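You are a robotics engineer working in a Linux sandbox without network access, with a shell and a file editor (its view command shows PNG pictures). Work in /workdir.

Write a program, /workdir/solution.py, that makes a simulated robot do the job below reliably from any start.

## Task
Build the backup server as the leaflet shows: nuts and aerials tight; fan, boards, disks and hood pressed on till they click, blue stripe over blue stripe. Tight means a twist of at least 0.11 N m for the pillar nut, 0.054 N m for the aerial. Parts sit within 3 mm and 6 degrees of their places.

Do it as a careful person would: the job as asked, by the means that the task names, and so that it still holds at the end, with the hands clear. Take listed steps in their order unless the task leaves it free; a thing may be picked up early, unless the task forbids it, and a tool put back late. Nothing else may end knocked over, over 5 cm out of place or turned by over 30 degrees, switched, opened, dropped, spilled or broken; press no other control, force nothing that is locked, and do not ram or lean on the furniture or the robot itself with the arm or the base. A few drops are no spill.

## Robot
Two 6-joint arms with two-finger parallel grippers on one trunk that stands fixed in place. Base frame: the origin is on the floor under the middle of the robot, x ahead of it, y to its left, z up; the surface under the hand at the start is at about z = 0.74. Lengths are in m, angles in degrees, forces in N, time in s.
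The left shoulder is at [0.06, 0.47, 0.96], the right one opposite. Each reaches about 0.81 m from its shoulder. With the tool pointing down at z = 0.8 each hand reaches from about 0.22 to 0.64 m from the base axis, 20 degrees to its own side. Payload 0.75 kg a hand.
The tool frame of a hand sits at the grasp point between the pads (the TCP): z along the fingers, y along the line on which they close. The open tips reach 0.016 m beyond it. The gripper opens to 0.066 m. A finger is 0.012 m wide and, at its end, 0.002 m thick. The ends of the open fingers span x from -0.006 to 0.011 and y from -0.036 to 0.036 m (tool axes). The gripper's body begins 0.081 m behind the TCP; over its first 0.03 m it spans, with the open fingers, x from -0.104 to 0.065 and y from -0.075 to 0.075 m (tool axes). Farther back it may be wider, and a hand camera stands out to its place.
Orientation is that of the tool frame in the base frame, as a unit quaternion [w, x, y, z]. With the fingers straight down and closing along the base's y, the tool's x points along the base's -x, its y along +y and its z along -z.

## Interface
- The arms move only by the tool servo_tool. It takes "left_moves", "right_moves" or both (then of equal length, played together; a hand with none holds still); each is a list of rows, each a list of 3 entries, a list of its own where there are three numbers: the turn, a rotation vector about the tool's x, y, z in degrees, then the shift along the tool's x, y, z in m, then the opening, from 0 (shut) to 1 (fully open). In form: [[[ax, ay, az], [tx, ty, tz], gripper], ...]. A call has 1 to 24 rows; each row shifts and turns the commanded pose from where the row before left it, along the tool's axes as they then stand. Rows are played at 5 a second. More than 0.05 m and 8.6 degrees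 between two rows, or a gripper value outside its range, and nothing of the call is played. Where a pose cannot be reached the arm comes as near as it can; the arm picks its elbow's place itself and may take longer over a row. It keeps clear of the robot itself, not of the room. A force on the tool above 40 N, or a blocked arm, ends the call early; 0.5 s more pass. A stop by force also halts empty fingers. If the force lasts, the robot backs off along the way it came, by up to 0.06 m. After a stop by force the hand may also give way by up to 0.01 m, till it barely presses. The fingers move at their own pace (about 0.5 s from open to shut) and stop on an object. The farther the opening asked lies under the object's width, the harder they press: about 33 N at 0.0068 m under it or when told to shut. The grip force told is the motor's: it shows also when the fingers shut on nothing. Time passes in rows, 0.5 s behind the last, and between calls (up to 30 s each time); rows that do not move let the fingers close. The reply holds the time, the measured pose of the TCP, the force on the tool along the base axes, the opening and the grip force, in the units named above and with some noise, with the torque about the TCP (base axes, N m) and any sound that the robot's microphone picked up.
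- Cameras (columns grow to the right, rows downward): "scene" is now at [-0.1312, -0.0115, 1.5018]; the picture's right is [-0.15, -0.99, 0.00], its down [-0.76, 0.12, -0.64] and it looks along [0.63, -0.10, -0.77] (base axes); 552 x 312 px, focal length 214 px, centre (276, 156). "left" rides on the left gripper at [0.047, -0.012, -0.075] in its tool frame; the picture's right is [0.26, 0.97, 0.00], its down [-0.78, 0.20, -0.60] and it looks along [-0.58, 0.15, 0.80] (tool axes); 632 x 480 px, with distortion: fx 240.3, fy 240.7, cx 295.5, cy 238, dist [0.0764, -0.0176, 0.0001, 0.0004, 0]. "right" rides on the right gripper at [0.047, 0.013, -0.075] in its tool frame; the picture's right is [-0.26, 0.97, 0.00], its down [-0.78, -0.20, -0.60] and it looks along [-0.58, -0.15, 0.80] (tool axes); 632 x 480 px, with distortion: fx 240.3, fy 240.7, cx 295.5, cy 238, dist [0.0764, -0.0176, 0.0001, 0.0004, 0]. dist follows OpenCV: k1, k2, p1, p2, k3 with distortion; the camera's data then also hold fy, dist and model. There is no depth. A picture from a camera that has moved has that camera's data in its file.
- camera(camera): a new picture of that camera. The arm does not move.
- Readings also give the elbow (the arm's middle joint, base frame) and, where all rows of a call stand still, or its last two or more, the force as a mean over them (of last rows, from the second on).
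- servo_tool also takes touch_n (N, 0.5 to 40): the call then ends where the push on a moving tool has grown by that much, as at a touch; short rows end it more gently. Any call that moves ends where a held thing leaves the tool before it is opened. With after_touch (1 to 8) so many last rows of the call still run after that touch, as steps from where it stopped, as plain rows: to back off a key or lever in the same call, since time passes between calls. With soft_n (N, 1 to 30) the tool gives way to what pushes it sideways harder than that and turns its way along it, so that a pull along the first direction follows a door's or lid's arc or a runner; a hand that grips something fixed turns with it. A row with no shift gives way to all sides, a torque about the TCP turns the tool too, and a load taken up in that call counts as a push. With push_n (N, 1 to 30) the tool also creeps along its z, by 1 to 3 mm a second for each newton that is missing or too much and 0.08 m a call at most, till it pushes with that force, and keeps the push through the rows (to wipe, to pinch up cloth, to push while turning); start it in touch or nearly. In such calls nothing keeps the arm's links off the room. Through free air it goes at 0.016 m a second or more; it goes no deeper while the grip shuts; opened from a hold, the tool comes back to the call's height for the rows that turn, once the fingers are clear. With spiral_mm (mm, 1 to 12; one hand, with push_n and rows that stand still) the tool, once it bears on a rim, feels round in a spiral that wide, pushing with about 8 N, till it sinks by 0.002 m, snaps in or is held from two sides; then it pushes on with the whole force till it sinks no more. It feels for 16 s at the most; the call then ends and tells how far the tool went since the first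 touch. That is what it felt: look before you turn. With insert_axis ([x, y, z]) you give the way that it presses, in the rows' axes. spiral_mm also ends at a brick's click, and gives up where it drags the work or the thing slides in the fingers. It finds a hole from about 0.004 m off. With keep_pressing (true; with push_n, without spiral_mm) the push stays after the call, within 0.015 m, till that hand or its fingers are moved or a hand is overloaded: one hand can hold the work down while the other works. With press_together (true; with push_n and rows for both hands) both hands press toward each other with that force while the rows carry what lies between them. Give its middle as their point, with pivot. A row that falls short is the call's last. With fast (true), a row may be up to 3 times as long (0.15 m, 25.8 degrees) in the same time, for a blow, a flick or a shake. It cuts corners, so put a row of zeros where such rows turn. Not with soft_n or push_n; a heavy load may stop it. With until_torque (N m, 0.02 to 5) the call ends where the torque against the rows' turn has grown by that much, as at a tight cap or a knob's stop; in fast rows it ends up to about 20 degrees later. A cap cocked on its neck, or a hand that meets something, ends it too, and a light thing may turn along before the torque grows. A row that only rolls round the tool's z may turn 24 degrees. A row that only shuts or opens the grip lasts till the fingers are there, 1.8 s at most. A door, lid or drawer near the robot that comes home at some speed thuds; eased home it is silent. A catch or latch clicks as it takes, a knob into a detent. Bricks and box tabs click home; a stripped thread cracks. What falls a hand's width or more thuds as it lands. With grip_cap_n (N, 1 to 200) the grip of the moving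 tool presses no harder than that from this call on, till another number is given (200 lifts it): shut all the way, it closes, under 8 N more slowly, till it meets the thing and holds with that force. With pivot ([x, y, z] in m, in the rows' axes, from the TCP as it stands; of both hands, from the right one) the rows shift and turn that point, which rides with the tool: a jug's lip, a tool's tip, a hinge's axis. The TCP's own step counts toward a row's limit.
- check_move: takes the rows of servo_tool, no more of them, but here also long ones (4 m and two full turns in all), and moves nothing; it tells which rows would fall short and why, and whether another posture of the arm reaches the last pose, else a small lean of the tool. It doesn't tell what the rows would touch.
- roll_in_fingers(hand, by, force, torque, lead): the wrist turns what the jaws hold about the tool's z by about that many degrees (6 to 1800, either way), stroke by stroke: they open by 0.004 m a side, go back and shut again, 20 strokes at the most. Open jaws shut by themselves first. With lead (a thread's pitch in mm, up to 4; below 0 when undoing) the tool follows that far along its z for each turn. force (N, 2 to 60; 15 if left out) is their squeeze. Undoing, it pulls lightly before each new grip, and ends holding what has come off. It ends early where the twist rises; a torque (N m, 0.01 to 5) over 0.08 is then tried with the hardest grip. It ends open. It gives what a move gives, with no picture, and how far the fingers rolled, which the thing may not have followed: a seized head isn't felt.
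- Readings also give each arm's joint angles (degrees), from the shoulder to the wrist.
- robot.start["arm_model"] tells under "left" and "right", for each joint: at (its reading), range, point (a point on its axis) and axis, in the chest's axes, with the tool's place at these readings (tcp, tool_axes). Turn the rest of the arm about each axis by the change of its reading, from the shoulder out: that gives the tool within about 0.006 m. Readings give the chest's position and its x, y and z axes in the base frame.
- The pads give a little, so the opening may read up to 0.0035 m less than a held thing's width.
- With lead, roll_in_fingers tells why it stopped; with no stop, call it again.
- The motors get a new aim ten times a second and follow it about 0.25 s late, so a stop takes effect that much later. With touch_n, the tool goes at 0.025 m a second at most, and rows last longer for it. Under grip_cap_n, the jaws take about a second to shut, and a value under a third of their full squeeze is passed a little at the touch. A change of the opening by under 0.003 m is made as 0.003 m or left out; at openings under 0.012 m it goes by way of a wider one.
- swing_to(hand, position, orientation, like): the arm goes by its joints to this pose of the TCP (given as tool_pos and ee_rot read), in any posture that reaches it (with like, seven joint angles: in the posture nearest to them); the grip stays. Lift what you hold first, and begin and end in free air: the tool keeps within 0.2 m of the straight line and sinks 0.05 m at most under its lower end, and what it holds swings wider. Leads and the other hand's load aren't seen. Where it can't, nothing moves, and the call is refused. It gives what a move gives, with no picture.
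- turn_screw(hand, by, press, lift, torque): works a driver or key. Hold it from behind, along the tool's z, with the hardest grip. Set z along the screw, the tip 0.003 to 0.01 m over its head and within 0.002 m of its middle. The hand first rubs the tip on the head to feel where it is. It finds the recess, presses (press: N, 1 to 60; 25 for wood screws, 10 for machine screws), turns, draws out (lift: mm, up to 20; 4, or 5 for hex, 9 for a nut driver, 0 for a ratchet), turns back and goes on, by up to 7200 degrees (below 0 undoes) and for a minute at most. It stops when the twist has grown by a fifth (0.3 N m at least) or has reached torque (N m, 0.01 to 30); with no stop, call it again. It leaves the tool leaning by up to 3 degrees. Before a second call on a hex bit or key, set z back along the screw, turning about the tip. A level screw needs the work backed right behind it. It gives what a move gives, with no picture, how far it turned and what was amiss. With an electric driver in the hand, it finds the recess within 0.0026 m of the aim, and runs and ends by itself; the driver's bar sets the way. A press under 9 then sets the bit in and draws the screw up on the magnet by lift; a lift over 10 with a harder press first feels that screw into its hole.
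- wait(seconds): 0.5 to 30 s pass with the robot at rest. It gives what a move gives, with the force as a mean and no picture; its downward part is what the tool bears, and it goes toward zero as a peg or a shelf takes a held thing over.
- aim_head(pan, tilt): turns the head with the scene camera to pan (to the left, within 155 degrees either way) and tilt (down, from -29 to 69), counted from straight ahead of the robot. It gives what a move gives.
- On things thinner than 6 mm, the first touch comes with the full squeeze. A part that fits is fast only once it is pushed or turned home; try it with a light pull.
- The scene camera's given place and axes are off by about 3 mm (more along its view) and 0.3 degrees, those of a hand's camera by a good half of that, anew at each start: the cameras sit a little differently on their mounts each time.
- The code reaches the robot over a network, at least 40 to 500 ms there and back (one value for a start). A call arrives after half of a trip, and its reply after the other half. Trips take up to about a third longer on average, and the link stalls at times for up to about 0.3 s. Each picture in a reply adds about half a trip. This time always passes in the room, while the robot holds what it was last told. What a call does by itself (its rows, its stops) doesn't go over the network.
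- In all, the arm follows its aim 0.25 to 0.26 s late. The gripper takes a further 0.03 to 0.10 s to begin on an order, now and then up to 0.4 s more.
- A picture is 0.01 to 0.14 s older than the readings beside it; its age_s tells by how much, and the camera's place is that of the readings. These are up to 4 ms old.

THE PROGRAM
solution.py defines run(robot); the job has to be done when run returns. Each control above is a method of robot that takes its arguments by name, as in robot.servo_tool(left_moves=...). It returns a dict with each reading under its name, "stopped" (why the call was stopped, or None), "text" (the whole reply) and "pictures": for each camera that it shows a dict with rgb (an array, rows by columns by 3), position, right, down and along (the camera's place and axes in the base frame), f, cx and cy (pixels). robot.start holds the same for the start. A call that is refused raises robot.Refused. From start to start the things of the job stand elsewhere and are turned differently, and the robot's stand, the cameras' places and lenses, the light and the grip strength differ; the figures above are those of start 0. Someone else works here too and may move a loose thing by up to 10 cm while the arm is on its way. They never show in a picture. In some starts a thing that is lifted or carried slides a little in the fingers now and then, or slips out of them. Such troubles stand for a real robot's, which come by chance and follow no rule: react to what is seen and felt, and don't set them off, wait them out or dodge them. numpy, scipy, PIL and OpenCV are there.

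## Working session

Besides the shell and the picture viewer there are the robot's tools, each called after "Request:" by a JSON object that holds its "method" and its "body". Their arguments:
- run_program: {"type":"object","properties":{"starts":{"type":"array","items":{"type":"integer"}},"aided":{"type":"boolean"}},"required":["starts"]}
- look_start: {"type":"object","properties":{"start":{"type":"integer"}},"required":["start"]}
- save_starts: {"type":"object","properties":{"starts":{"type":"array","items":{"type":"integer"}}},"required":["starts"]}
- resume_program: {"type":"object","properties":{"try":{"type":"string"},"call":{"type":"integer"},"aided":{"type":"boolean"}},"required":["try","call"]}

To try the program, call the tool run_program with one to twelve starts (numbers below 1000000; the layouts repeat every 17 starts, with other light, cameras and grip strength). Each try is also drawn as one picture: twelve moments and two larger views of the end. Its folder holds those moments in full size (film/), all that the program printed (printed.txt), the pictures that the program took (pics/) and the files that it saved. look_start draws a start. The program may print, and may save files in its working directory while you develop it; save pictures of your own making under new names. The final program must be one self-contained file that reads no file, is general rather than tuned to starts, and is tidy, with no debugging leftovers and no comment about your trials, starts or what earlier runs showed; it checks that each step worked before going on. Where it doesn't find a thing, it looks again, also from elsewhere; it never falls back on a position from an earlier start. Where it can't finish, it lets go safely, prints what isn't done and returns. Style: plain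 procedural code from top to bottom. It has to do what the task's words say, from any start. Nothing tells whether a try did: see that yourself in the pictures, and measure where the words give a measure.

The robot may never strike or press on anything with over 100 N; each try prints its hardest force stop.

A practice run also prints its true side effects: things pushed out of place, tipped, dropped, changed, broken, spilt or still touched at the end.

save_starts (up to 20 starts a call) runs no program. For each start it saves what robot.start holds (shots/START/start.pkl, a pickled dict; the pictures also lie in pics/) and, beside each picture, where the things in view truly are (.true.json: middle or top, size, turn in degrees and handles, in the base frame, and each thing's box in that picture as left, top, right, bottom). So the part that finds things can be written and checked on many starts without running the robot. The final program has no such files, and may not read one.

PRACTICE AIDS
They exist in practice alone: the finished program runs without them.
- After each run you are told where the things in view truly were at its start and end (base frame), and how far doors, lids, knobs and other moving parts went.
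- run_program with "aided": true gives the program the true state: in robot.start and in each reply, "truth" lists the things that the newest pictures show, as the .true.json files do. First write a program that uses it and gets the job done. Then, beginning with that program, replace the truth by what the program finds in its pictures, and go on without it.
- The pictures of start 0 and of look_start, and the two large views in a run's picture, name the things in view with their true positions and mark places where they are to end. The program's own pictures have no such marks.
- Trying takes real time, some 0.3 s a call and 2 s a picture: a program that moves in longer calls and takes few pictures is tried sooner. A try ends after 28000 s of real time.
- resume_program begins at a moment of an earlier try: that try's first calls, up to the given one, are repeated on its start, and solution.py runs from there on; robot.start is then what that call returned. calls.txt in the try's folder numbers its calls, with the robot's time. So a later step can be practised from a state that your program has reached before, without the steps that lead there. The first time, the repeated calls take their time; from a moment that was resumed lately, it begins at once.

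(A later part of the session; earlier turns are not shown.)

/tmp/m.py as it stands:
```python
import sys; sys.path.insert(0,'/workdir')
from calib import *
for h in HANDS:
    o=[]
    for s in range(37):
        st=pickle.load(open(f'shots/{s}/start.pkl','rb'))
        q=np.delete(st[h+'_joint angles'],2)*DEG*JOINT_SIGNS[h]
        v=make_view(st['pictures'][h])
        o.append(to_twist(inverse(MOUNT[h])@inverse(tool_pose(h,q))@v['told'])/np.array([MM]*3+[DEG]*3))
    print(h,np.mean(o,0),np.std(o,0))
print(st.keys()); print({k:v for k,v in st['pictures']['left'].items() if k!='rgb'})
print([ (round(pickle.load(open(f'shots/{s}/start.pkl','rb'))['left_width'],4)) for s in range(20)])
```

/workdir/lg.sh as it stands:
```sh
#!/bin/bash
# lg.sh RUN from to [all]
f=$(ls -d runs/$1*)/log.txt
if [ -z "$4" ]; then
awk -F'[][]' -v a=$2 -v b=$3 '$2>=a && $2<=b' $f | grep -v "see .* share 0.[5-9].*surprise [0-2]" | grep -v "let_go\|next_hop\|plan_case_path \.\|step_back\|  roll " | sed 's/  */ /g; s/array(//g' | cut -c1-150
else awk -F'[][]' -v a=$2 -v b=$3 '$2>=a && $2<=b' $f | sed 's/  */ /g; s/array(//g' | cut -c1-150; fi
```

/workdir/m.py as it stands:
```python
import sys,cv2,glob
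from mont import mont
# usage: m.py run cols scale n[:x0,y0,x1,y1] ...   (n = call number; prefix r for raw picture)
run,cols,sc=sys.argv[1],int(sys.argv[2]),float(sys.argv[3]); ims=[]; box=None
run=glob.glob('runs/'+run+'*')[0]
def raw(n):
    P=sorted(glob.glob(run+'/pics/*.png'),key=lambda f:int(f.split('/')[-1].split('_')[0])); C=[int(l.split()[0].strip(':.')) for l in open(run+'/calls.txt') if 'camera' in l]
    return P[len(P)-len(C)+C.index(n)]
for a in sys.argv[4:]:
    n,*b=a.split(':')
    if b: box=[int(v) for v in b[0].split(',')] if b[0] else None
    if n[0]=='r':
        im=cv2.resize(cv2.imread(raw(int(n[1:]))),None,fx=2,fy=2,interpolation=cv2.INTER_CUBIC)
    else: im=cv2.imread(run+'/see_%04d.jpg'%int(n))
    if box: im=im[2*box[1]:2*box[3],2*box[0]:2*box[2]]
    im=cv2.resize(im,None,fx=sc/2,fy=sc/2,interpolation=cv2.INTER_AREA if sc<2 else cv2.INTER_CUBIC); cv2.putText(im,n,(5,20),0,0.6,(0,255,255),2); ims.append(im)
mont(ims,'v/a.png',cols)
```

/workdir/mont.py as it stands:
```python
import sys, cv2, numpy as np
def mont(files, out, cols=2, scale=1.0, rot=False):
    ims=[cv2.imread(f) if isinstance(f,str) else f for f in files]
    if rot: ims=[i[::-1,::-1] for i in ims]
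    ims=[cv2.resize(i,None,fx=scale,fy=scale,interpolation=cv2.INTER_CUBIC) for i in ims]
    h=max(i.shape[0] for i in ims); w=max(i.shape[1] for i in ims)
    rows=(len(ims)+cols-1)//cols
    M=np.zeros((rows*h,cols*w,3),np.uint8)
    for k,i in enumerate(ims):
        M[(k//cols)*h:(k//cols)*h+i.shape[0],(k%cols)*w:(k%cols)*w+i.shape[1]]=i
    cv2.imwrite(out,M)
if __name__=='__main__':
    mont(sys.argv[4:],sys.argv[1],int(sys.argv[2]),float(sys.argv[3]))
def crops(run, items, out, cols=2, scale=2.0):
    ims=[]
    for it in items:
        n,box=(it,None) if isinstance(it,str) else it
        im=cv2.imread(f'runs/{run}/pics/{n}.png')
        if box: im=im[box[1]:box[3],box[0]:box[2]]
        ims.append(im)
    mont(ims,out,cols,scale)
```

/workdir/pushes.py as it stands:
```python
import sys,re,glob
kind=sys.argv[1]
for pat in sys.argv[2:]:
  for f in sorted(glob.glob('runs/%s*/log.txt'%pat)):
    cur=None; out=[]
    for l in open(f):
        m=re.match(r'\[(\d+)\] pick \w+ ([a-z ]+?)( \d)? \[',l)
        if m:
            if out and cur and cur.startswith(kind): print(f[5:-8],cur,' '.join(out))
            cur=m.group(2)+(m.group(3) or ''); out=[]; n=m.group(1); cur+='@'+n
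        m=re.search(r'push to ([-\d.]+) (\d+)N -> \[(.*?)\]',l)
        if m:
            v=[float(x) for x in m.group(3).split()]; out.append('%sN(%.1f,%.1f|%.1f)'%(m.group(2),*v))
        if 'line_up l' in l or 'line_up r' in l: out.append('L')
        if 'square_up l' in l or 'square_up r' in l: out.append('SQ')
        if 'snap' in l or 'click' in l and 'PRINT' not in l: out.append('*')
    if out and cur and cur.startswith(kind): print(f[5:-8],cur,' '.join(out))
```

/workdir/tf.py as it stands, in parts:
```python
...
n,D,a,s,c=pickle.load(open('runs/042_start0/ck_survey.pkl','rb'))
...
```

```bash
cd /workdir && ./lg.sh 080_start264 316 345 all | cut -c1-220 | head -60; sed -n 322,336p runs/080_start264/calls.txt; grep -n "nut 2" runs/080_start264/log.txt | awk -F'[][]' '$2<330' | cut -c1-170 | tail -22; grep -n thud runs/080_start264/log.txt | head
```

```text
[316] roll -82 twist 0.07 w 14.7
[317] roll -10 twist 0.16 w 14.7
[318] roll -8 twist 0.17 w 14.7
[319] roll -5 twist 0.19 w 14.7
[320] roll -3 twist 0.17 w 14.5
[321] roll -0 twist 0.18 w 14.5
[322] roll 2 twist 0.20 w 14.5
[323] roll 5 twist 0.15 w 14.5
[324] roll 7 twist 0.16 w 14.7
[325] roll 10 twist 0.13 w 14.7
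[326] roll 12 twist 0.17 w 14.7
[329] BUILT nut 1 True calls 144 real 276 true [0.358, 0.1, 0.783] yaw -173.0 tilt 0 est-true [ 0. -2. 0.]
[329] CHECKPOINT done nut 1 call 329
[329] next_hop nut 2 . .
[329] next_hop done 6s 
[329] pick left nut 2 [259 68 758 2 110] lean -112 w 15 at [ 0. 0. 28.]
[332] <servo_tool> None ['heard: thud']
[333] <swing_to> None ['heard: thud, thud']
[334] see nut 2 False share 0.03 n 71 surprise 1.8 [-1.2 -0.1 1.8 0. -0.2 -0. ]
[334] see nut 2 False share 0.03 n 75 surprise 2.5 [ 1. 7.8 -2.3 -0.2 0. -0. ]
[334] see nut 2 False share 0.08 n 69 surprise 2.1 [ 5.2 6.7 -12.9 -3. 0.4 -1. ]
[334] lose nut 2
[334] PRINT Setback with the nut 2: the nut 2 is not where it was
[334] CHECKPOINT setback1 call 334
[334] step_back
322 548.1 s servo_tool
323 549.0 s servo_tool
324 549.8 s servo_tool
325 550.6 s servo_tool
326 551.4 s servo_tool
327 552.4 s servo_tool
328 553.6 s servo_tool
329 556.0 s servo_tool
330 563.8 s servo_tool
331 569.4 s servo_tool
332 571.4 s servo_tool
333 572.2 s swing_to
334 572.4 s camera
335 573.9 s servo_tool
336 579.6 s servo_tool
103:[164]    see nut 2 True share 0.54 n 51 surprise 1.6 [-0.4  1.8  0.3  0.2  0.5  0. ]
236:[329] next_hop nut 2 . .
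238:[329] pick left nut 2 [259  68 758   2 110] lean -112 w 15 at [ 0.  0. 28.]
239:[332]    <servo_tool> None ['heard: thud']
240:[333]    <swing_to> None ['heard: thud, thud']
```

```bash
cd /workdir && ls runs/080_start264/see_0[0-3]* | sed 's/.*see_//' | tr '\n' ' '; cat src/42_room.py
```

```text
0035.jpg 0037.jpg 0042.jpg 0045.jpg 0051.jpg 0057.jpg 0059.jpg 0065.jpg 0069.jpg 0075.jpg 0083.jpg 0085.jpg 0093.jpg 0095.jpg 0097.jpg 0099.jpg 0101.jpg 0106.jpg 0114.jpg 0116.jpg 0121.jpg 0126.jpg 0132.jpg 0136.jpg 0138.jpg 0144.jpg 0149.jpg 0151.jpg 0159.jpg 0164.jpg 0166.jpg 0171.jpg 0175.jpg 0177.jpg 0185.jpg 0190.jpg 0192.jpg 0198.jpg 0202.jpg 0204.jpg 0230.jpg 0235.jpg 0240.jpg 0254.jpg 0263.jpg 0272.jpg 0283.jpg 0292.jpg 0301.jpg 0312.jpg 0334.jpg 0367.jpg 0372.jpg 0377.jpg 0381.jpg 0389.jpg 0397.jpg 

# ---------------------------------------------------------------- room to move

DECK_FRONT, DECK_TOP = 0.185, 0.836
TIP = np.array([3.3, 0, 16.66]) * MM


def finger_balls():
    """Points on a finger with its pad in y = 0, each with the margin that it is to keep."""
    shares = np.array([0, 0.04, 0.09, 0.15, 0.22, 0.3, 0.4, 0.52, 0.65, 0.8, 1])[:, None]
    edges = (((8.6, 0), (25.5, 1)), ((-1.9, 0), (-24, 5)), ((8.6, 2), (21, 30)), ((-1.9, 2), (-22, 30)), ((3.3, 2), (0, 30)),
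             ((3.3, 0), (0, 0)))
    balls = [np.array([*tip, 16.7, 0]) + shares * (np.array([*root, -45, 2]) - [*tip, 16.7, 0]) for tip, root in edges]
    return np.vstack(balls + [(x, y, z, 7) for x in (-22, 0, 24) for y in (8, 24) for z in (-51, -64, -77)]) * MM


def body_balls():
    """The rail of the fingers, the camera before it, the block behind it, and the wrist."""
    rail = [(x, y, -95, 16) for x in (-14, 0, 14) for y in np.linspace(-64, 64, 9)]
    camera = [(x, y, -84, 13) for x in (38, 54) for y in (-13, 13)]
    block = [(x, y, z, 16) for x in (-93, -74, -55) for y in (-15, 0, 15) for z in (-95, -114)]
    return np.array(rail + camera + block + [(0, 0, -130, 40), (0, 0, -165, 48), (0, 0, -200, 55)], float) * MM


FINGER_BALLS, BODY_BALLS = finger_balls(), body_balls()


def hand_balls(width):
    return np.vstack([(FINGER_BALLS + (0, width / 2, 0, 0)) * (1, side, 1, 1) for side in SIDES] + [BODY_BALLS])


def balls_of(name):
    """Points all over a thing, in its own frame."""
    shape = shape_of(name)
    if "balls" not in shape:
        points = np.vstack([shape["points"]] + [solid_corners(solid) for solid in shape["solids"]])
        pitch = norm(shape["high"] - shape["low"]) / 22
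        points = points[np.unique(np.round(points / pitch), axis=0, return_index=True)[1]]
        shape["balls"] = np.c_[points, np.zeros(len(points))]
    return shape["balls"]


def moved_balls(pose, balls):
    return np.c_[apply(pose, balls[:, :3]), balls[:, 3]]


def shape_gaps(shape, points, within):
    """How far points lie outside a shape; exact only where that is less than `within`."""
    gaps = np.maximum(shape["low"] - points, points - shape["high"]).max(-1)
    near = gaps < within
    gaps[near] = np.maximum.reduceat(points[near] @ shape["planes"][:, :3].T + shape["planes"][:, 3], shape["first"], axis=1).min(1)
    return gaps


def clearance(poses, balls, but=(), table=True, enough=0.03):
    """For each pose, the least gap between these balls and the room, leaving out some things and what rides on them."""
    points = np.einsum("...ij,bj->...bi", poses[..., :3, :3], balls[:, :3]) + poses[..., None, :3, 3]
    x, z = points[..., 0], points[..., 2]
    gaps = np.minimum(np.maximum(x - DECK_FRONT, z - DECK_TOP), 0.8 * (SESSION.get("far", 1) - x) + 0.55 * (z - TABLE_Z))
    gaps = np.minimum(gaps, z - TABLE_Z) if table else gaps
    things = [name for name in THINGS if name in NODES and not any(rides_on(name, one) for one in but)]
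    for shape, pose in [(shape_of(name), pose_of(name)) for name in things] + SESSION["clutter"]:
        gaps = np.minimum(gaps, shape_gaps(shape, apply(inverse(pose), points), enough + balls[:, 3]))
    return np.minimum((gaps - balls[:, 3]).min(-1), enough)


def moving_balls(hand):
    """The hand as it is now, with what it holds."""
    held = held_by(hand)
    return np.vstack([hand_balls(ARMS[hand]["width"])] + ([moved_balls(NODES[held]["pose"], balls_of(held))] if held else []))


def true_poses(hand, readings):
    return np.array([tool_pose(hand, joints + NODES[hand]["offsets"]) for joints in readings]) @ NODES[hand]["pose"]


def raised(hand, joints, height, ahead=0.0):
    """The posture in which the hand is this much higher and ahead, drawn back toward its shoulder as far as its reach demands."""
    pose = tool_pose(hand, joints)
    back = unit((SHOULDERS[hand] - pose[:3, 3]) * (1, 1, 0))
    options = joints_for(hand, frame(p=height * Z + ahead * X + np.outer(np.arange(0, 0.15, 0.005), back)) @ pose)
    options[:, 5] = joints[5] + wrap(options[:, 5] - joints[5])
    return np.clip(options[np.minimum(joint_room(options), 0).argmax()], JOINT_LOW, JOINT_HIGH)


def gap_to_other(hand, poses):
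    """For each of these poses of a hand, how far it is from the other hand."""
    own, far = (np.vstack([hand_balls(ARMS[one]["width"])[:-len(BODY_BALLS):7], BODY_BALLS]) for one in (hand, other(hand)))
    tools = inverse(pose_of(other(hand))) @ poses
    return np.array([(cdist(apply(tool, own[:, :3]), far[:, :3]) - own[:, 3:] - far[:, 3]).min() for tool in tools])


def path_clearance(hand, stops):
    """The least room that a hand and its load have on the way through these joint readings."""
    readings = [joints for a, b in zip(stops, stops[1:]) for joints in np.linspace(a, b, 3 + int(np.abs(b - a).max() / (2.5 * DEG)))]
    poses = true_poses(hand, readings)
    return min(clearance(poses, moving_balls(hand), [hand]).min(), gap_to_other(hand, poses).min() - 0.015)


def travel(hand, goal):
    """Up, across and down to these joint readings, clear of all that is known; a load is carried no higher than needed."""
    start, balls = ARMS[hand]["joints"], moving_balls(hand)
    ends = true_poses(hand, [start, goal])
    lows = [(apply(pose, balls[:, :3])[:, 2] - balls[:, 3]).min() - TABLE_Z for pose in ends]
    legs = [[start, goal]] if norm(ends[0, :3, 3] - ends[1, :3, 3]) < 0.06 and np.abs(goal - start).max() < 0.5 else []
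    legs += [[raised(hand, end, height - low) if low < height - 0.01 else end for end, low in zip((start, goal), lows)]
             for height in ((0.035, 0.06, 0.09) if held_by(hand) else ()) + (0.13, 0.17, 0.21, 0.25, 0)]
    at_ends = min(path_clearance(hand, [end, end]) for end in (start, goal))
    wanted = min(at_ends - 0.2 * abs(at_ends) - 1 * MM, 0.02)
    rooms = np.minimum([path_clearance(hand, [start] + leg + [goal]) for leg in legs], wanted)
    if rooms.max() < min(wanted, 0):
        raise OutOfReach("there is no free way for the " + hand + " hand")
    best = np.argmax((rooms >= min(wanted, 0)) + rooms + 0.2 * np.minimum([path_clearance(hand, leg) for leg in legs], 0.015))
    move(hand, [stop for stop in legs[best] if stop is not start and stop is not goal] + [goal])
    aim_anew(hand, ARMS[hand]["aim"])


def rise(hand, height):
    move(hand, [raised(hand, ARMS[hand]["joints"], height)], 6 * MM)


def park(hand):
    goal = joints_for(hand, frame(DOWN, (0.28, SHOULDERS[hand][1], 1.04)))
    if np.abs(goal - ARMS[hand]["joints"]).max() > 8 * DEG:
        travel(hand, goal)
```

```bash
cd /workdir && python3 m.py 080_start264 2 1.2 164 334 && ./lg.sh 080_start264 335 460 | cut -c1-170 | head -30; grep -n "near" runs/080_start264/log.txt | head -3
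```

```text
[362] find_small nut 2 .
[362] close_views nut 2 [371. 111. 758.]
[377] EXAMINED nut 2 False 2s evidence 0.10 tilt 83 true [0.358, 0.1, 0.783] yaw 59.0 tilt 0 est-true [ 6. 21. -27.]
[377] close_views nut 2 [368. 79. 767.]
[397] EXAMINED nut 2 False 3s evidence 0.03 tilt 173 true [0.358, 0.1, 0.783] yaw 59.0 tilt 0 est-true [ 12. -2. -13.]
[397] find_small done 55s (None, [258., 68., 758.]), np.float64(-0.34), 'true [0.358, 0.1, 0.783] yaw 59.0 tilt 0 est-true [-115. -32. -31.]')
[424] find_small nut 2 .
[424] close_views nut 2 [347. 145. 765.]
[440] EXAMINED nut 2 False 3s evidence 0.08 tilt 159 true [0.358, 0.1, 0.783] yaw 59.0 tilt 0 est-true [ -2. 41. -19.]
[440] close_views nut 2 [371. 112. 765.]
[457] EXAMINED nut 2 False 3s evidence 0.05 tilt 105 true [0.358, 0.1, 0.783] yaw 59.0 tilt 0 est-true [ 21. 18. -20.]
[457] find_small done 81s (None, [258., 68., 758.]), np.float64(-0.34), 'true [0.358, 0.1, 0.783] yaw 59.0 tilt 0 est-true [-115. -32. -31.]')
[457] PRINT Setback with the nut 2: nowhere to be seen: nut 2
[457] CHECKPOINT setback2 call 457
```

View /workdir/v/a.png

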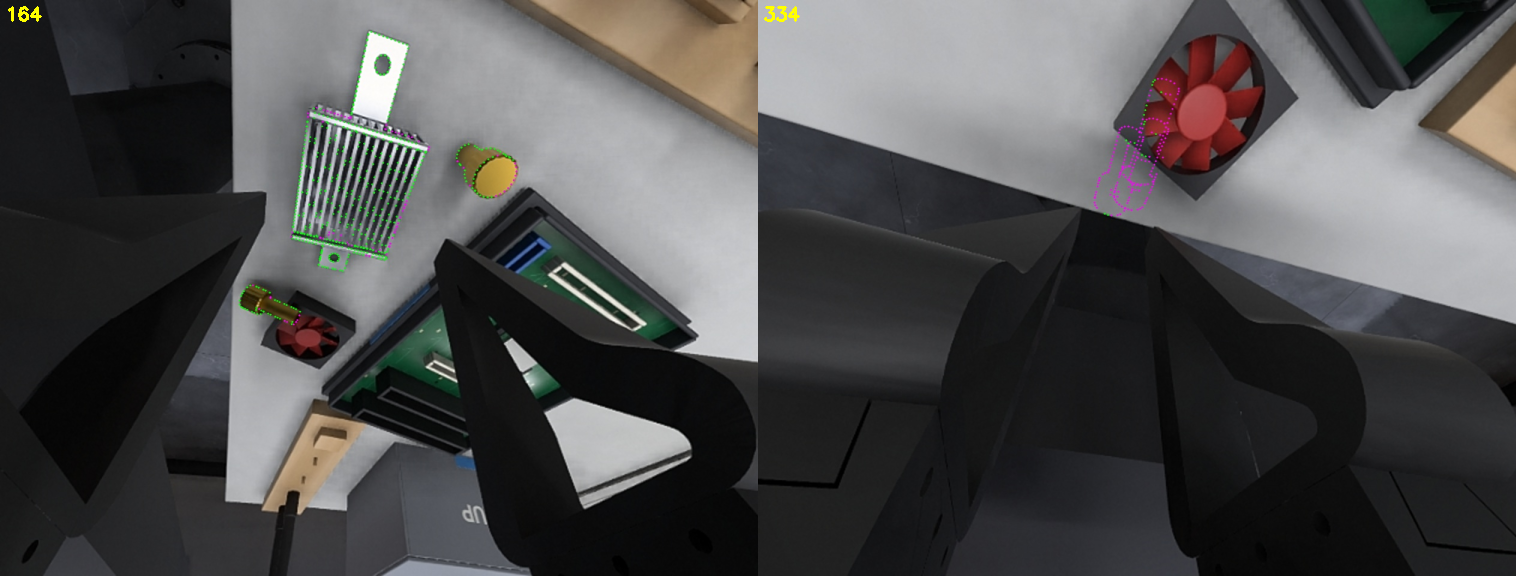

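```bash
cd /workdir && ./lg.sh 080_start263 470 850 | grep -v "  see\| see " | cut -c1-170 | head -70; echo; ./lg.sh 080_start269 548 562 all | cut -c1-170 | head -20;  ./lg.sh 080_start281 530 542 all | cut -c1-170 | head -20
```

```text
[477] BUILT nut 2 True calls 132 real 291 true [0.388, 0.138, 0.783] yaw -105.0 tilt 0 est-true [ 1. -3. -0.]
[477] CHECKPOINT done nut 2 call 477
[477] pick left fan [465 280 740 15 0] lean 0 w 46 at [0. 0. 7.]
[486] pick done 17s ('F [-4. 2.5 2.9] T [-0.07 -0.13 -0.09] w 44.7 sq 33', [ 1.1, 0. , -0.7, 0. , 0.2, -0. ]))
[488] held fan [-0.3 -0. -0.8 -0.4 0.1 -0.2] true [0.464, 0.283, 0.776] yaw -76.0 tilt 1 est-true [ 1. -3. -0.]
[488] line_up left [ 0 0 22 0 0] 0.0066 False
[492] held fan [-0.3 0. 2.5 -0.3 -0. -0.2] true [0.405, 0.097, 0.823] yaw 112.0 tilt 1 est-true [ 1. -4. -0.]
[494] held fan [-0.3 0. 2.7 -0.3 -0.1 -0.2] true [0.404, 0.098, 0.8] yaw 112.0 tilt 0 est-true [ 1. -4. -0.]
[495] line_up done 24s [-0.3 0. 2.7 -0.3 -0.1 -0.2]
[496] push to 0.1 2N -> [0.3 0. 3.4] [0. 0.1 0.1] F [-3.4 2. 9.3] T [ 0.09 -0.07 0.09] w 44.7 sq 33
[500] push to 0.1 2N -> [-1.6 3. 3.6] [ 0.2 0.2 -0. ] F [-0.4 1.5 10.1] T [ 0.01 -0.05 -0.05] w 44.7 sq 33
[505] push to 0.1 2N -> [-0.3 -2.1 1.1] [ 0. -0.1 0.1] F [-1.3 1.6 6.6] T [-0.04 -0.01 0.06] w 44.7 sq 33
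[508] line_up left [ 0 0 22 0 0] 0.0066 True
[511] held fan [-0.3 0. 2.6 -0.2 -0.2 -0.2] true [0.404, 0.098, 0.826] yaw 112.0 tilt 0 est-true [ 2. -4. -0.]
[517] WATCH fan [ 0.2 0.5 35.5 0.2 -0.1 -0.5] -> [ 0.6 -0.3 33. 1.1 -0.2 -0.5]
[519] held fan [-0.2 0.1 2.6 -0.2 -0.9 -0.2] true [0.405, 0.096, 0.802] yaw 112.0 tilt 1 est-true [ 1. -3. -0.]
[521] line_up done 26s [-0.2 0.1 2.6 -0.2 -0.9 -0.2]
[522] push to 0.1 2N -> [-0.3 0.4 1.9] [ 0.2 0.1 -0.1] F [-0.9 0.3 8.4] T [-0.19 -0.01 -0.02] w 44.7 sq 33
[523] push to 0.0 9N -> [-0.3 0.6 1.9] [-0. -0.1 0.2] F [-3.7 3.4 12.2] T [ 0.01 -0.09 -0.05] w 44.7 sq 33
[524] push to 0.0 14N -> [-0.3 0.5 1.4] [0.1 0. 0.1] F [-1.9 3.2 18. ] T [-0.09 0.18 0.03] w 44.7 sq 33
[525] push to 0.0 19N -> [-0.4 0.4 1.1] [-0.2 -0.1 0.1] F [-3. 2.3 23.1] T [0.28 0.01 0.08] w 44.7 sq 33
[526] push to 0.0 24N -> [-0.2 0.3 1.1] [ 0.3 -0. 0.1] F [ 2.5 -0.3 14.6] T [ 0. -0.15 0.04] w 44.7 sq 33
[528] push to 0.0 14N -> [0.2 0.3 1.2] [0.1 0. 0. ] F [ 0. -0.6 17.5] T [ 0.11 -0.01 0. ] w 44.7 sq 33
[529] push to 0.0 24N -> [-0.1 0.7 1.2] [ 0. -0.1 0.1] F [-2.6 1.9 26.1] T [0.23 0.03 0.05] w 44.7 sq 33
[530] push to 0.0 29N -> [0. 0.7 1.2] [ 0.3 -0.3 0.2] F [-1. 1.8 32.1] T [0.06 0.09 0.12] w 44.7 sq 33
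[531] push to 0.0 33N -> [-0.2 1.1 -0.1] [ 0. -0. -0.] F [ 0.1 1.8 31.3] T [-0.06 -0.06 -0.05] w 44.7 sq 33
[532] PRINT Setback with the fan: the fan does not go home
[532] CHECKPOINT setback2 call 532
[533] set_down fan
[533] put left [344 246 740 0 0]
[537] held fan [ 1.2 0.1 0.4 -0.2 -6.1 -0.2] true [0.339, 0.249, 0.777] yaw -91.0 tilt 5 est-true [ 1. -3. -1.]
[544] put done 26s F [-0.6 0.4 -2.7] T [-0.07 -0.01 -0.06] w 55.8 sq 0
[544] pick left fan [344 244 740 0 0] lean 0 w 46 at [0. 0. 7.]
[553] pick done 14s ('F [-3.3 3. 2.5] T [-0.12 -0.05 -0.04] w 44.7 sq 33', [ 1.4, -0. , 0.5, -0. , -0. , -0. ]))
[555] held fan [ 1.6 0.1 0.1 0.1 0.1 -0.1] true [0.344, 0.245, 0.777] yaw -91.0 tilt 0 est-true [ 1. -3. -0.]
[555] line_up left [ 0 0 22 180 0] 0.0066 False
[558] held fan [ 1.6 0.1 0. 0.1 0.1 -0.1] true [0.404, 0.097, 0.826] yaw -68.0 tilt 0 est-true [ 1. -3. -1.]
[560] held fan [ 1.7 0.1 -0.2 0. 0. -0.1] true [0.405, 0.097, 0.8] yaw -68.0 tilt 0 est-true [ 1. -4. -0.]
[562] line_up done 12s [ 1.7 0.1 -0.2 0. 0. -0.1]
[563] push to 0.1 2N -> [-0.3 0.2 3.5] [ 0. -0. -0.] F [-1.4 1.8 12.8] T [ 0.07 -0.11 0.05] w 44.7 sq 33
[569] push to 0.1 2N -> [ 1.8 -1. 2.6] [-0. 0.1 -0. ] F [-0.1 -1. 10.6] T [ 0. -0.17 0.07] w 44.7 sq 33
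[572] push to 0.1 2N -> [0.7 0.3 3.7] [-0.1 0.1 0.1] F [-3.4 3.3 9.7] T [-0.12 0.04 -0.04] w 44.7 sq 32
[575] line_up left [ 0 0 22 180 0] 0.0066 True
[578] held fan [ 1.8 0.1 -0.1 -0. -0.2 -0.1] true [0.403, 0.097, 0.822] yaw -68.0 tilt 0 est-true [ 1. -3. -0.]
[584] WATCH fan [ 1.4 -0.5 31.7 -0.6 -0.1 179.5] -> [ 1.6 -2.1 29.9 -0.9 -0.9 179.5]
[586] held fan [ 1.8 0.1 0.4 0. -0.6 -0.1] true [0.404, 0.098, 0.802] yaw -67.0 tilt 1 est-true [ 2. -3. -1.]
[587] line_up done 20s [ 1.8 0.1 0.4 0. -0.6 -0.1]
[588] push to 0.1 2N -> [-0.2 0.4 3.4] [-0.1 -0.1 -0.1] F [-6.7 7.1 9.4] T [-0.19 0.11 -0.21] w 44.7 sq 34
[592] push to 0.1 2N -> [ 2.8 -1.2 1.9] [0.3 0.2 0.2] F [-5.7 7.6 7.4] T [-0.12 0.01 -0.06] w 44.7 sq 33
[596] push to 0.1 2N -> [-1.5 3. 3.6] [-0.1 -0.1 0.1] F [-0.4 3.2 9.5] T [-0.23 0.17 0. ] w 44.7 sq 33
[599] line_up left [ 0 0 22 180 0] 0.0066 True
[602] held fan [ 1.8 0.1 0.1 0. -0.6 -0.1] true [0.404, 0.097, 0.827] yaw -68.0 tilt 0 est-true [ 1. -3. -1.]
[608] WATCH fan [ 0.4 0.5 36.3 -0.2 -0.1 179.2] -> [ 1.3 -1.2 33.1 -0.3 -0.3 179.1]
[610] held fan [ 1.8 0.1 0. 0. -1. -0.1] true [0.403, 0.098, 0.8] yaw -68.0 tilt 1 est-true [ 1. -2. -1.]
[613] line_up done 29s [ 1.8 0.1 0. 0. -1. -0.1]
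[614] push to 0.1 2N -> [-1.2 0.2 3.9] [ 0. -0.2 0. ] F [-2.5 3.8 8.3] T [-0.05 0.25 -0.09] w 44.7 sq 33
[618] push to 0.1 2N -> [2. 2.7 3.9] [-0.2 0.1 0.3] F [-1.3 0.9 9.7] T [-0.03 0.08 -0.07] w 44.7 sq 33
[624] push to 0.1 2N -> [-2.5 -0.1 3.4] [ 0.1 -0. 0. ] F [-6.6 7.8 7.9] T [-0.18 0.1 -0.1 ] w 44.7 sq 33
[628] line_up left [ 0 0 22 180 0] 0.0066 True
[631] held fan [ 1.8 0.1 0. 0. -0.9 -0.1] true [0.403, 0.099, 0.824] yaw -68.0 tilt 1 est-true [ 1. -3. -1.]
[637] WATCH fan [ 1.1 -2.2 33.1 -0.2 0.2 179.4] -> [ 1.4 -0.9 32.2 -0.3 1.8 179.5]
[639] held fan [ 1.7 0.1 0.1 -0. -0.6 -0.1] true [0.403, 0.097, 0.798] yaw -68.0 tilt 0 est-true [ 1. -2. -0.]
[640] line_up done 29s [ 1.7 0.1 0.1 -0. -0.6 -0.1]
[641] push to 0.1 2N -> [-0.7 2.3 3.4] [-0.7 -0.2 0.2] F [-4.1 5.2 5.2] T [-0.2 0.11 -0.04] w 44.7 sq 33
[645] push to 0.1 2N -> [-1.3 2.3 3.5] [-0.2 0. 0. ] F [ 1.4 -0.3 11.8] T [-0.13 0.25 -0.03] w 44.7 sq 33
[648] push to 0.1 2N -> [-0.1 -2.6 0.7] [-0.3 -0.1 0. ] F [ 1. -0.1 5.4] T [0.09 0.11 0. ] w 44.7 sq 33
[652] PRINT Setback with the fan: the fan does not go in
[652] CHECKPOINT setback3 call 652
[653] set_down fan
[653] put left [344 246 740 0 0]

[548] see case True share 0.57 n 664 surprise 0.8 [ 0.1 0.1 -0.2 0. 0. 0. ]
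[548] BUILT memory 2 True calls 67 real 182 true [0.369, 0.019, 0.767] yaw -100.0 tilt 0 est-true [ 1. -1. 0.]
[548] CHECKPOINT done memory 2 call 548
[548] next_hop disk 1 . .
[548] next_hop done 0s 
[548] pick left disk 1 [573 209 753 -91 0] lean 0 w 10 at [ 0. 0. 60.]
[553] see card holder True share 0.74 n 396 surprise 1.7 [-1.5 -1.3 -0.5 0. 0.2 0.3]
[553] see disk 1 True share 0.54 n 135 surprise 1.7 [ 0.1 -0.1 -0.5 1. -0.4 0.2]
[555] see card holder True share 0.75 n 454 surprise 2.2 [ 0.5 0.2 0.5 0.1 -0. -0. ]
[555] see disk 1 True share 0.51 n 174 surprise 2.3 [ 0.5 -0.2 -0.3 -0.3 -0.1 -0.1]
[558] pick done 17s ('F [-9.6 4.7 0. ] T [ 0.01 -0.13 -0.02] w 8.7 sq 33', [ 0.4, 0. , -0.8, -0. , 0.2, 0. ]))
[559] <servo_tool> stopped in row 8 (left hand): the held thing left the tool; the commanded pose is now the measured one ['stopped in row 8 (left han
[560] lose disk 1
[560] PRINT Setback with the disk 1: the disk 1 is not where it was
[560] CHECKPOINT setback1 call 560
[560] step_back
[530] see case True share 0.58 n 603 surprise 0.5 [ 0.2 -0. -0.1 0. -0. 0. ]
[530] BUILT disk 1 True calls 27 real 63 true [0.372, 0.034, 0.787] yaw -107.0 tilt 0 est-true [1. 0. 0.]
[530] CHECKPOINT done disk 1 call 530
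[530] next_hop disk 2 . .
[530] next_hop done 0s 
[530] pick left disk 2 [452 227 753 -97 0] lean 0 w 10 at [ 0. 0. 60.]
[534] see card holder True share 0.82 n 372 surprise 0.8 [ 0.1 -0.3 0.3 -0. -0.2 0.2]
[534] see disk 2 True share 0.39 n 123 surprise 1.8 [ 0.2 -0.5 -0. -0.9 1.1 0.5]
[536] see card holder True share 0.81 n 346 surprise 0.9 [ 0.1 0. 0. 0. -0.2 -0. ]
[536] see disk 2 True share 0.48 n 157 surprise 3.4 [-0.4 0. -0.4 -0. -0.3 0.1]
[538] pick done 12s ('F [ 1.6 -0.7 4.6] T [ 0.1 0.14 -0.05] w 8.7 sq 33', [-0.9, -0. , 0. , -0. , -0.1, -0. ]))
[539] <servo_tool> stopped in row 7 (left hand): the held thing left the tool; the commanded pose is now the measured one ['stopped in row 7 (left han
[540] lose disk 2
[540] PRINT Setback with the disk 2: the disk 2 is not where it was
[540] CHECKPOINT setback1 call 540
[540] step_back
```

```bash
cd /workdir && ./lg.sh 080_start263 653 860 | grep -v "  see\| see " | cut -c1-150 | grep -v "held fan" | head -48; grep "BUILT heat sink\|BUILT fan" runs/080_start263/log.txt | cut -c1-170; sed -n '/^def feel_for_guide/,/^def press_home/p' src/70_fitting.py; python3 pushes.py fan 07 08 2>&1 | tail -30 | cut -c1-200
```

```text
[653] set_down fan
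[653] put left [344 246 740 0 0]
[662] put done 20s F [ 0.6 0.7 -4. ] T [-0.04 -0.07 -0.02] w 55.8 sq 0
[662] pick left fan [345 245 740 0 0] lean 0 w 46 at [0. 0. 7.]
[672] pick done 17s ('F [-1.3 1.9 3.6] T [-0.14 -0.1 -0.07] w 44.7 sq 33', [ 0.1, 0. , -0.2, -0. , 0.1, -0. ]))
[674] line_up left [ 0 0 22 -90 0] 0.0066 False
[681] line_up done 18s [-0.7 0. -0.7 -0. -0.2 -0.1]
[682] push to 0.1 2N -> [-0.4 1.2 3.5] [-0.1 0.3 0.1] F [ 2.6 -0.9 8.8] T [-0.17 0.14 -0.02] w 44.7 sq 34
[686] push to 0.1 2N -> [ 1.8 -0.2 3.4] [ 0. -0.2 -0. ] F [-1.5 2.3 11. ] T [ 0.01 -0.11 0.05] w 44.7 sq 33
[690] push to 0.1 2N -> [-1.7 1. 3.6] [-0.1 0.2 0.1] F [-1.3 3.3 8.7] T [-0.05 0.01 0. ] w 44.7 sq 33
[695] line_up left [ 0 0 22 -90 0] 0.0066 True
[704] WATCH fan [ 0.4 0.4 34.9 0.1 0. -90.6] -> [ 0.4 -0.9 33.1 0.7 0.4 -90.5]
[711] line_up done 35s [-0.6 0.1 -0.7 0. -0.8 -0.1]
[712] push to 0.1 2N -> [ 0.2 -0.6 3. ] [0.1 0.1 0. ] F [-5. 5. 7.7] T [-0.16 -0.22 0.06] w 44.7 sq 33
[716] push to 0.1 2N -> [0. 2.9 3.6] [-0.2 0.5 -0.2] F [ 1.3 0. 11.6] T [-0.19 0.29 -0.11] w 44.7 sq 32
[721] push to 0.1 2N -> [-1.9 0. 3. ] [-0. 0.4 0. ] F [-4. 3.3 8.4] T [-0.14 -0.13 -0.03] w 44.7 sq 33
[726] line_up left [ 0 0 22 -90 0] 0.0066 True
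[735] WATCH fan [ 0.4 0.2 35.8 0.3 0.1 -90.5] -> [ 0.9 -0.9 33.3 1. 0.6 -90.4]
[739] line_up done 28s [-0.5 0.1 -0.5 0. -1.6 -0.1]
[740] push to 0.1 2N -> [-0.6 1. 3.6] [-0. 0.2 0.2] F [-0.5 2.9 10. ] T [-0.13 0.22 0.01] w 44.7 sq 33
[745] push to 0.1 2N -> [-2.2 1.6 3.6] [0. 0.1 0.1] F [-1.6 2. 7.8] T [-0.12 0.02 -0.02] w 44.7 sq 33
[751] push to 0.1 2N -> [ 0.4 -3. 0.7] [-0. 0.2 0.1] F [-0.6 0.4 4.4] T [ 0. -0.03 0.01] w 44.7 sq 33
[756] line_up left [ 0 0 22 -90 0] 0.0066 True
[765] WATCH fan [ 0.4 0.8 34.8 0. -0.1 -90.1] -> [ 0.5 -0.4 33.5 -0.4 -0.7 -90.1]
[769] line_up done 22s [-0.4 0.1 -1.1 0. -1.4 -0.1]
[770] push to 0.1 2N -> [-0.7 0.2 3.9] [-0.2 0.4 -0.1] F [0.7 0.4 8.1] T [-0.21 0.1 -0.01] w 44.7 sq 33
[774] push to 0.1 2N -> [-3. -0.2 3.8] [-0.1 0.3 0.2] F [ 0.3 -1.3 10.2] T [-0.17 0.25 -0.09] w 44.7 sq 33
[777] push to 0.1 2N -> [ 3.5 -2.7 0.1] [ 0.2 -0.2 0.2] F [0.4 0.7 3.9] T [ 0. -0.06 0.03] w 44.7 sq 33
[781] PRINT Setback with the fan: the fan does not go in
[781] CHECKPOINT setback4 call 781
[782] set_down fan
[782] put left [344 246 740 0 0]
[792] put done 17s F [ 0.2 -0.1 -2.9] T [-0.03 -0.09 0.03] w 55.8 sq 0
[792] pick left fan [346 245 740 0 0] lean 0 w 46 at [0. 0. 7.]
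[801] pick done 16s ('F [-0.6 0.7 3.6] T [0.12 0.23 0. ] w 44.7 sq 33', [ 1.2, 0. , -0.7, -0. , 0.2, 0. ]))
[803] line_up left [ 0 0 22 90 0] 0.0066 False
[809] line_up done 14s [-0.1 0. -0.8 -0. 0.1 0.1]
[810] push to 0.1 2N -> [-0.5 0.1 3.5] [ 0.1 -0.4 0.1] F [ 0.7 -0.9 9.1] T [-0.11 0.19 0. ] w 44.7 sq 33
[813] push to 0.1 2N -> [-0.7 -1.5 1. ] [-0.1 0.2 0.2] F [-4.3 4.3 4.8] T [ 0.05 0.06 -0.08] w 44.7 sq 34
[814] push to 0.0 9N -> [-0.5 -1.6 0.9] [ 0. -0.3 0.2] F [ 4.9 -5. 4.9] T [0.07 0.15 0. ] w 44.7 sq 33
[815] push to 0.0 14N -> [-0.6 -1.5 0.8] [-0.1 -0.1 0.2] F [-3.1 4.3 17.4] T [-0.09 0.1 -0.03] w 44.7 sq 33
[816] <servo_tool> None ['heard: snap']
[816] push to 0.0 19N -> [-0.3 -2. -0.3] [-0.1 0.2 0.1] F [-1.1 3.8 24.6] T [-0.12 0.13 -0.02] w 44.7 sq 33
[820] BUILT fan True calls 343 real 710 true [0.404, 0.1, 0.79] yaw -158.0 tilt 0 est-true [ 2. -5. 0.]
[820] CHECKPOINT done fan call 820
[820] pick left wireless card [378 371 754 -87 0] lean 0 w 4 at [ 0. 0. 25.]
[829] pick done 15s ('F [ 0.6 -0.7 3.5] T [-0.07 0.04 -0.04] w 2.7 sq 34', [ 0.6, 0. , -1. , 0. , 0. , 0. ]))
[831] held wireless card [ 0.6 0. -1. 0. 0. 0. ] true [0.377, 0.371, 0.801] yaw -87.0 tilt 1 est-true [ 1. -4. -0.]
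[178] BUILT heat sink True calls 66 real 106 true [0.41, 0.09, 0.775] yaw 27.0 tilt 0 est-true [ 2. -5.  0.]
[820] BUILT fan True calls 343 real 710 true [0.404, 0.1, 0.79] yaw -158.0 tilt 0 est-true [ 2. -5.  0.]
def feel_for_guide(hand, seat, lap):
    """Touches the held part down lightly, each time a little elsewhere, till it slides in. Gives the seat as felt, or None."""
    name = held_by(hand)
    entry, drift = ENTRIES[kind_of(name)] * MM, np.zeros(3)
    for attempt in range(3):
        aim = seat @ shift(*trial_shift(hand, lap, attempt))
        if attempt:
            hover(hand, aim @ shift(*-drift), max(entry, off[2]) + 2.5 * MM)
        off = push_down(hand, aim @ shift(*-drift), entry - 3.5 * MM, 2 * (entry < 10 * MM), 5)[:3] - drift
        felt, aside = aim @ shift(*off[:2]), norm(off_seat(name, seat)[:2])
        if off[2] < entry - 1.3 * MM and (name not in ("processor", "fan") or aside < 2 * MM) and follow_down(hand, felt):
            return felt
        if tipped(name, felt) or off_seat(name, seat)[2] < entry - 7 * MM:
            break
        drift += 0.4 * np.clip(off, -3 * MM, 3 * MM) * (1, 1, 0)
    hover(hand, seat, max(entry, off[2]) + 2.5 * MM)
    if kind_of(name) in EDGE_ON:
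        square_up(hand)
    return None


def enter(hand, seat, again):
    """Brings the held part into what guides it to its seat. Gives the seat as it was felt."""
    name = held_by(hand)
    SESSION["heard"], is_rod = "", kind_of(name) in RODS
    for lap in range(4):
        line_up(hand, seat, (ENTRIES[kind_of(name)] + (5 if is_rod else 3)) * MM, lap > 0 or again)
        felt = (feel_for_stud if is_rod else feel_for_guide)(hand, seat, lap)
        if felt is not None:
            return felt
    raise Trouble("the " + name + " does not go in")


def clicked():
    return "snap" in SESSION["heard"] or "click" in SESSION["heard"]


def stands_proud(name, seat):
    """True if a part lies beside its seat or has a corner up."""
    points = balls_of(name)[:, :3]
    gaps = apply(inverse(seat) @ between(SEATS[name][0], name), points) - points
    return gaps[:, 2].max() > 1.2 * MM or norm(gaps[:, :2]).max() > 3.5 * MM or norm(gaps[:, :2].mean(0)) > 1.9 * MM


def press_home(hand, seat, felt):
076_start223 fan@452 L 2N(-0.1,0.2|0.9) 9N(-0.0,0.1|0.8) 14N(-0.2,0.2|0.6) 19N(0.0,0.0|0.6) * 24N(0.0,0.0|-0.4)
076_start224 fan@461 L 2N(-0.3,-0.7|0.8) 9N(-1.0,-0.2|0.4) * 14N(-0.5,-0.6|-0.9)
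076_start229 fan@453 L 2N(-0.4,-0.5|1.3) 9N(-0.3,-0.4|1.2) * 14N(-0.1,-0.5|0.4)
077_start225 fan@410 L 2N(-0.0,-0.5|1.2) 9N(-0.1,-0.5|1.2) 14N(-0.1,-0.7|1.0) * 19N(0.2,-0.3|0.1)
077_start226 fan@596 L 2N(0.1,0.3|0.8) 9N(0.0,0.2|0.8) 14N(-0.1,0.7|0.8) * 19N(-0.1,0.4|-0.2)
077_start227 fan@472 L 2N(0.5,-0.5|0.9) 9N(0.5,-0.5|0.8) 14N(0.6,-0.4|0.7) * 19N(0.1,-0.4|-0.1)
077_start228 fan@453 L 2N(-0.0,-0.1|1.2) 9N(0.3,-0.5|1.0) 14N(0.3,-0.5|1.0) * 19N(0.6,-0.4|-0.1)
077_start230 fan@471 L 2N(-0.0,0.2|0.8) 9N(0.1,0.3|0.8) 14N(0.2,0.2|0.8) * 19N(-0.1,-0.1|-0.3)
077_start232 fan@460 L 2N(-0.8,-0.0|1.1) 9N(-1.0,0.0|1.1) 14N(-1.1,0.0|0.9) * 19N(-0.4,-0.4|-0.2)
077_start235 fan@436 L 2N(0.1,-0.1|0.5) 9N(0.2,0.0|0.5) 14N(0.3,0.4|0.2) * 19N(-0.0,0.2|-0.5)
077_start236 fan@453 L 2N(0.2,0.1|0.8) 9N(0.4,0.3|0.8) 14N(0.6,0.2|0.6) * 19N(0.3,0.5|-0.2)
077_start237 fan@513 L 2N(-0.5,0.0|0.7) 9N(-0.6,-0.1|0.7) 14N(-0.8,-0.1|0.6) * 19N(-0.5,-0.5|-0.6)
077_start239 fan@480 L 2N(0.2,0.5|0.7) 9N(0.2,0.6|0.6) 14N(0.2,0.5|0.5) * 19N(0.4,0.6|-0.3)
077_start246 fan@436 L 2N(-0.1,0.1|1.2) 9N(-0.1,0.2|1.1) 14N(-0.1,0.2|1.0) * 19N(-0.3,-0.0|0.3)
080_start262 fan@462 L 2N(-0.1,-0.2|0.8) 9N(0.1,-0.3|0.6) 14N(-0.1,-0.2|0.4) 19N(-0.0,-0.2|0.4) * 24N(-0.4,0.1|-0.3)
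080_start263 fan@477 L 2N(0.3,0.0|3.4) 2N(-1.6,3.0|3.6) 2N(-0.3,-2.1|1.1) L 2N(-0.3,0.4|1.9) 9N(-0.3,0.6|1.9) 14N(-0.3,0.5|1.4) 19N(-0.4,0.4|1.1) 24N(-0.2,0.3|1.1) 14N(0.2,0.3|1.2) 24N(-0.1,0.7|1.2) 2
080_start263 fan@544 L 2N(-0.3,0.2|3.5) 2N(1.8,-1.0|2.6) 2N(0.7,0.3|3.7) L 2N(-0.2,0.4|3.4) 2N(2.8,-1.2|1.9) 2N(-1.5,3.0|3.6) L 2N(-1.2,0.2|3.9) 2N(2.0,2.7|3.9) 2N(-2.5,-0.1|3.4) L 2N(-0.7,2.3|3.4) 2N
080_start263 fan@662 L 2N(-0.4,1.2|3.5) 2N(1.8,-0.2|3.4) 2N(-1.7,1.0|3.6) L 2N(0.2,-0.6|3.0) 2N(0.0,2.9|3.6) 2N(-1.9,0.0|3.0) L 2N(-0.6,1.0|3.6) 2N(-2.2,1.6|3.6) 2N(0.4,-3.0|0.7) L 2N(-0.7,0.2|3.9) 2N
080_start263 fan@792 L 2N(-0.5,0.1|3.5) 2N(-0.7,-1.5|1.0) 9N(-0.5,-1.6|0.9) 14N(-0.6,-1.5|0.8) * 19N(-0.3,-2.0|-0.3)
080_start265 fan@458 L 2N(-0.2,0.6|1.7) 9N(-0.6,0.4|0.7) * 14N(-0.2,0.1|-0.2)
080_start266 fan@447 L 2N(-0.0,0.5|0.8) 9N(-0.0,0.7|0.8) 14N(-0.1,0.7|0.6) * 19N(-0.7,0.1|-0.0)
080_start267 fan@414 L 2N(-0.5,0.2|1.1) 9N(-0.6,0.2|1.0) 14N(-0.6,0.3|0.8) * 19N(-0.6,-0.1|-0.4)
080_start269 fan@396 L 2N(2.1,-0.2|1.4) 2N(-0.9,0.0|1.2) 9N(-0.3,0.7|0.9) 14N(-0.4,0.5|0.9) * 19N(-0.6,0.7|-0.0)
080_start279 fan@449 L 2N(-0.2,-0.0|0.9) 9N(0.1,-0.1|0.8) 14N(0.3,-0.3|0.6) * 19N(0.2,-0.1|-0.2)
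080_start280 fan@451 L 2N(-0.6,0.0|1.2) 9N(-0.6,0.3|1.1) 14N(-0.5,0.3|0.9) * 19N(-0.5,0.2|0.0)
080_start281 fan@400 L 2N(-0.2,-0.0|0.4) 9N(-0.3,0.4|0.3) 14N(-0.2,0.3|0.3) * 19N(-0.6,0.1|-0.5)
080_start282 fan@441 L
080_start282 fan@479 L 2N(0.0,0.3|1.5) 9N(-0.1,0.2|1.5) * 14N(-0.3,-0.1|0.6)
080_start283 fan@480 L
080_start283 fan@509 L 2N(0.1,-0.3|0.9) 9N(0.0,-0.4|1.0) * 14N(0.1,-0.7|-0.0)
```

```bash
cd /workdir && cat > /tmp/ends.py <<'EOF'
import glob,re,cv2,numpy as np,sys
sys.path.insert(0,'/workdir')
from mont import mont
ims=[]
for r in sorted(glob.glob('runs/078_*')):
    im=cv2.imread(sorted(glob.glob(r+'/film/*.png'))[-1]); h,w=im.shape[:2]
    im=im[int(.05*h):int(.75*h),int(.27*w):int(.8*w)]
    im=cv2.resize(im,(468,350),interpolation=cv2.INTER_CUBIC); cv2.putText(im,r[-3:],(5,25),0,0.8,(0,255,255),2); ims.append(im)
mont(ims,'v/ends.png',4)
ims=[]
for n in ('782_right','795_right','804_left','813_left','817_right','821_left','834_left','839_left'):
    im=cv2.imread('runs/078_start250/pics/%s.png'%n); im=np.clip(255*(im/255.)**0.7,0,255).astype(np.uint8); cv2.putText(im,n,(5,25),0,0.8,(0,255,255),2); ims.append(cv2.resize(im,None,fx=.75,fy=.75,interpolation=cv2.INTER_AREA))
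mont(ims,'v/h250.png',4)
EOF
python3 /tmp/ends.py; cmp solution.py runs/078_start250/solution.py && echo "same file as tried"; grep -n "#\|\"\"\"" solution.py | grep -i "trial\|earlier run\|start [0-9]\|layout\|debug\|todo"
```

```text
same file as tried
510:    """How well colour slopes (edge, trial, rgb) agree with the change expected at each edge; 1 is in full."""
```

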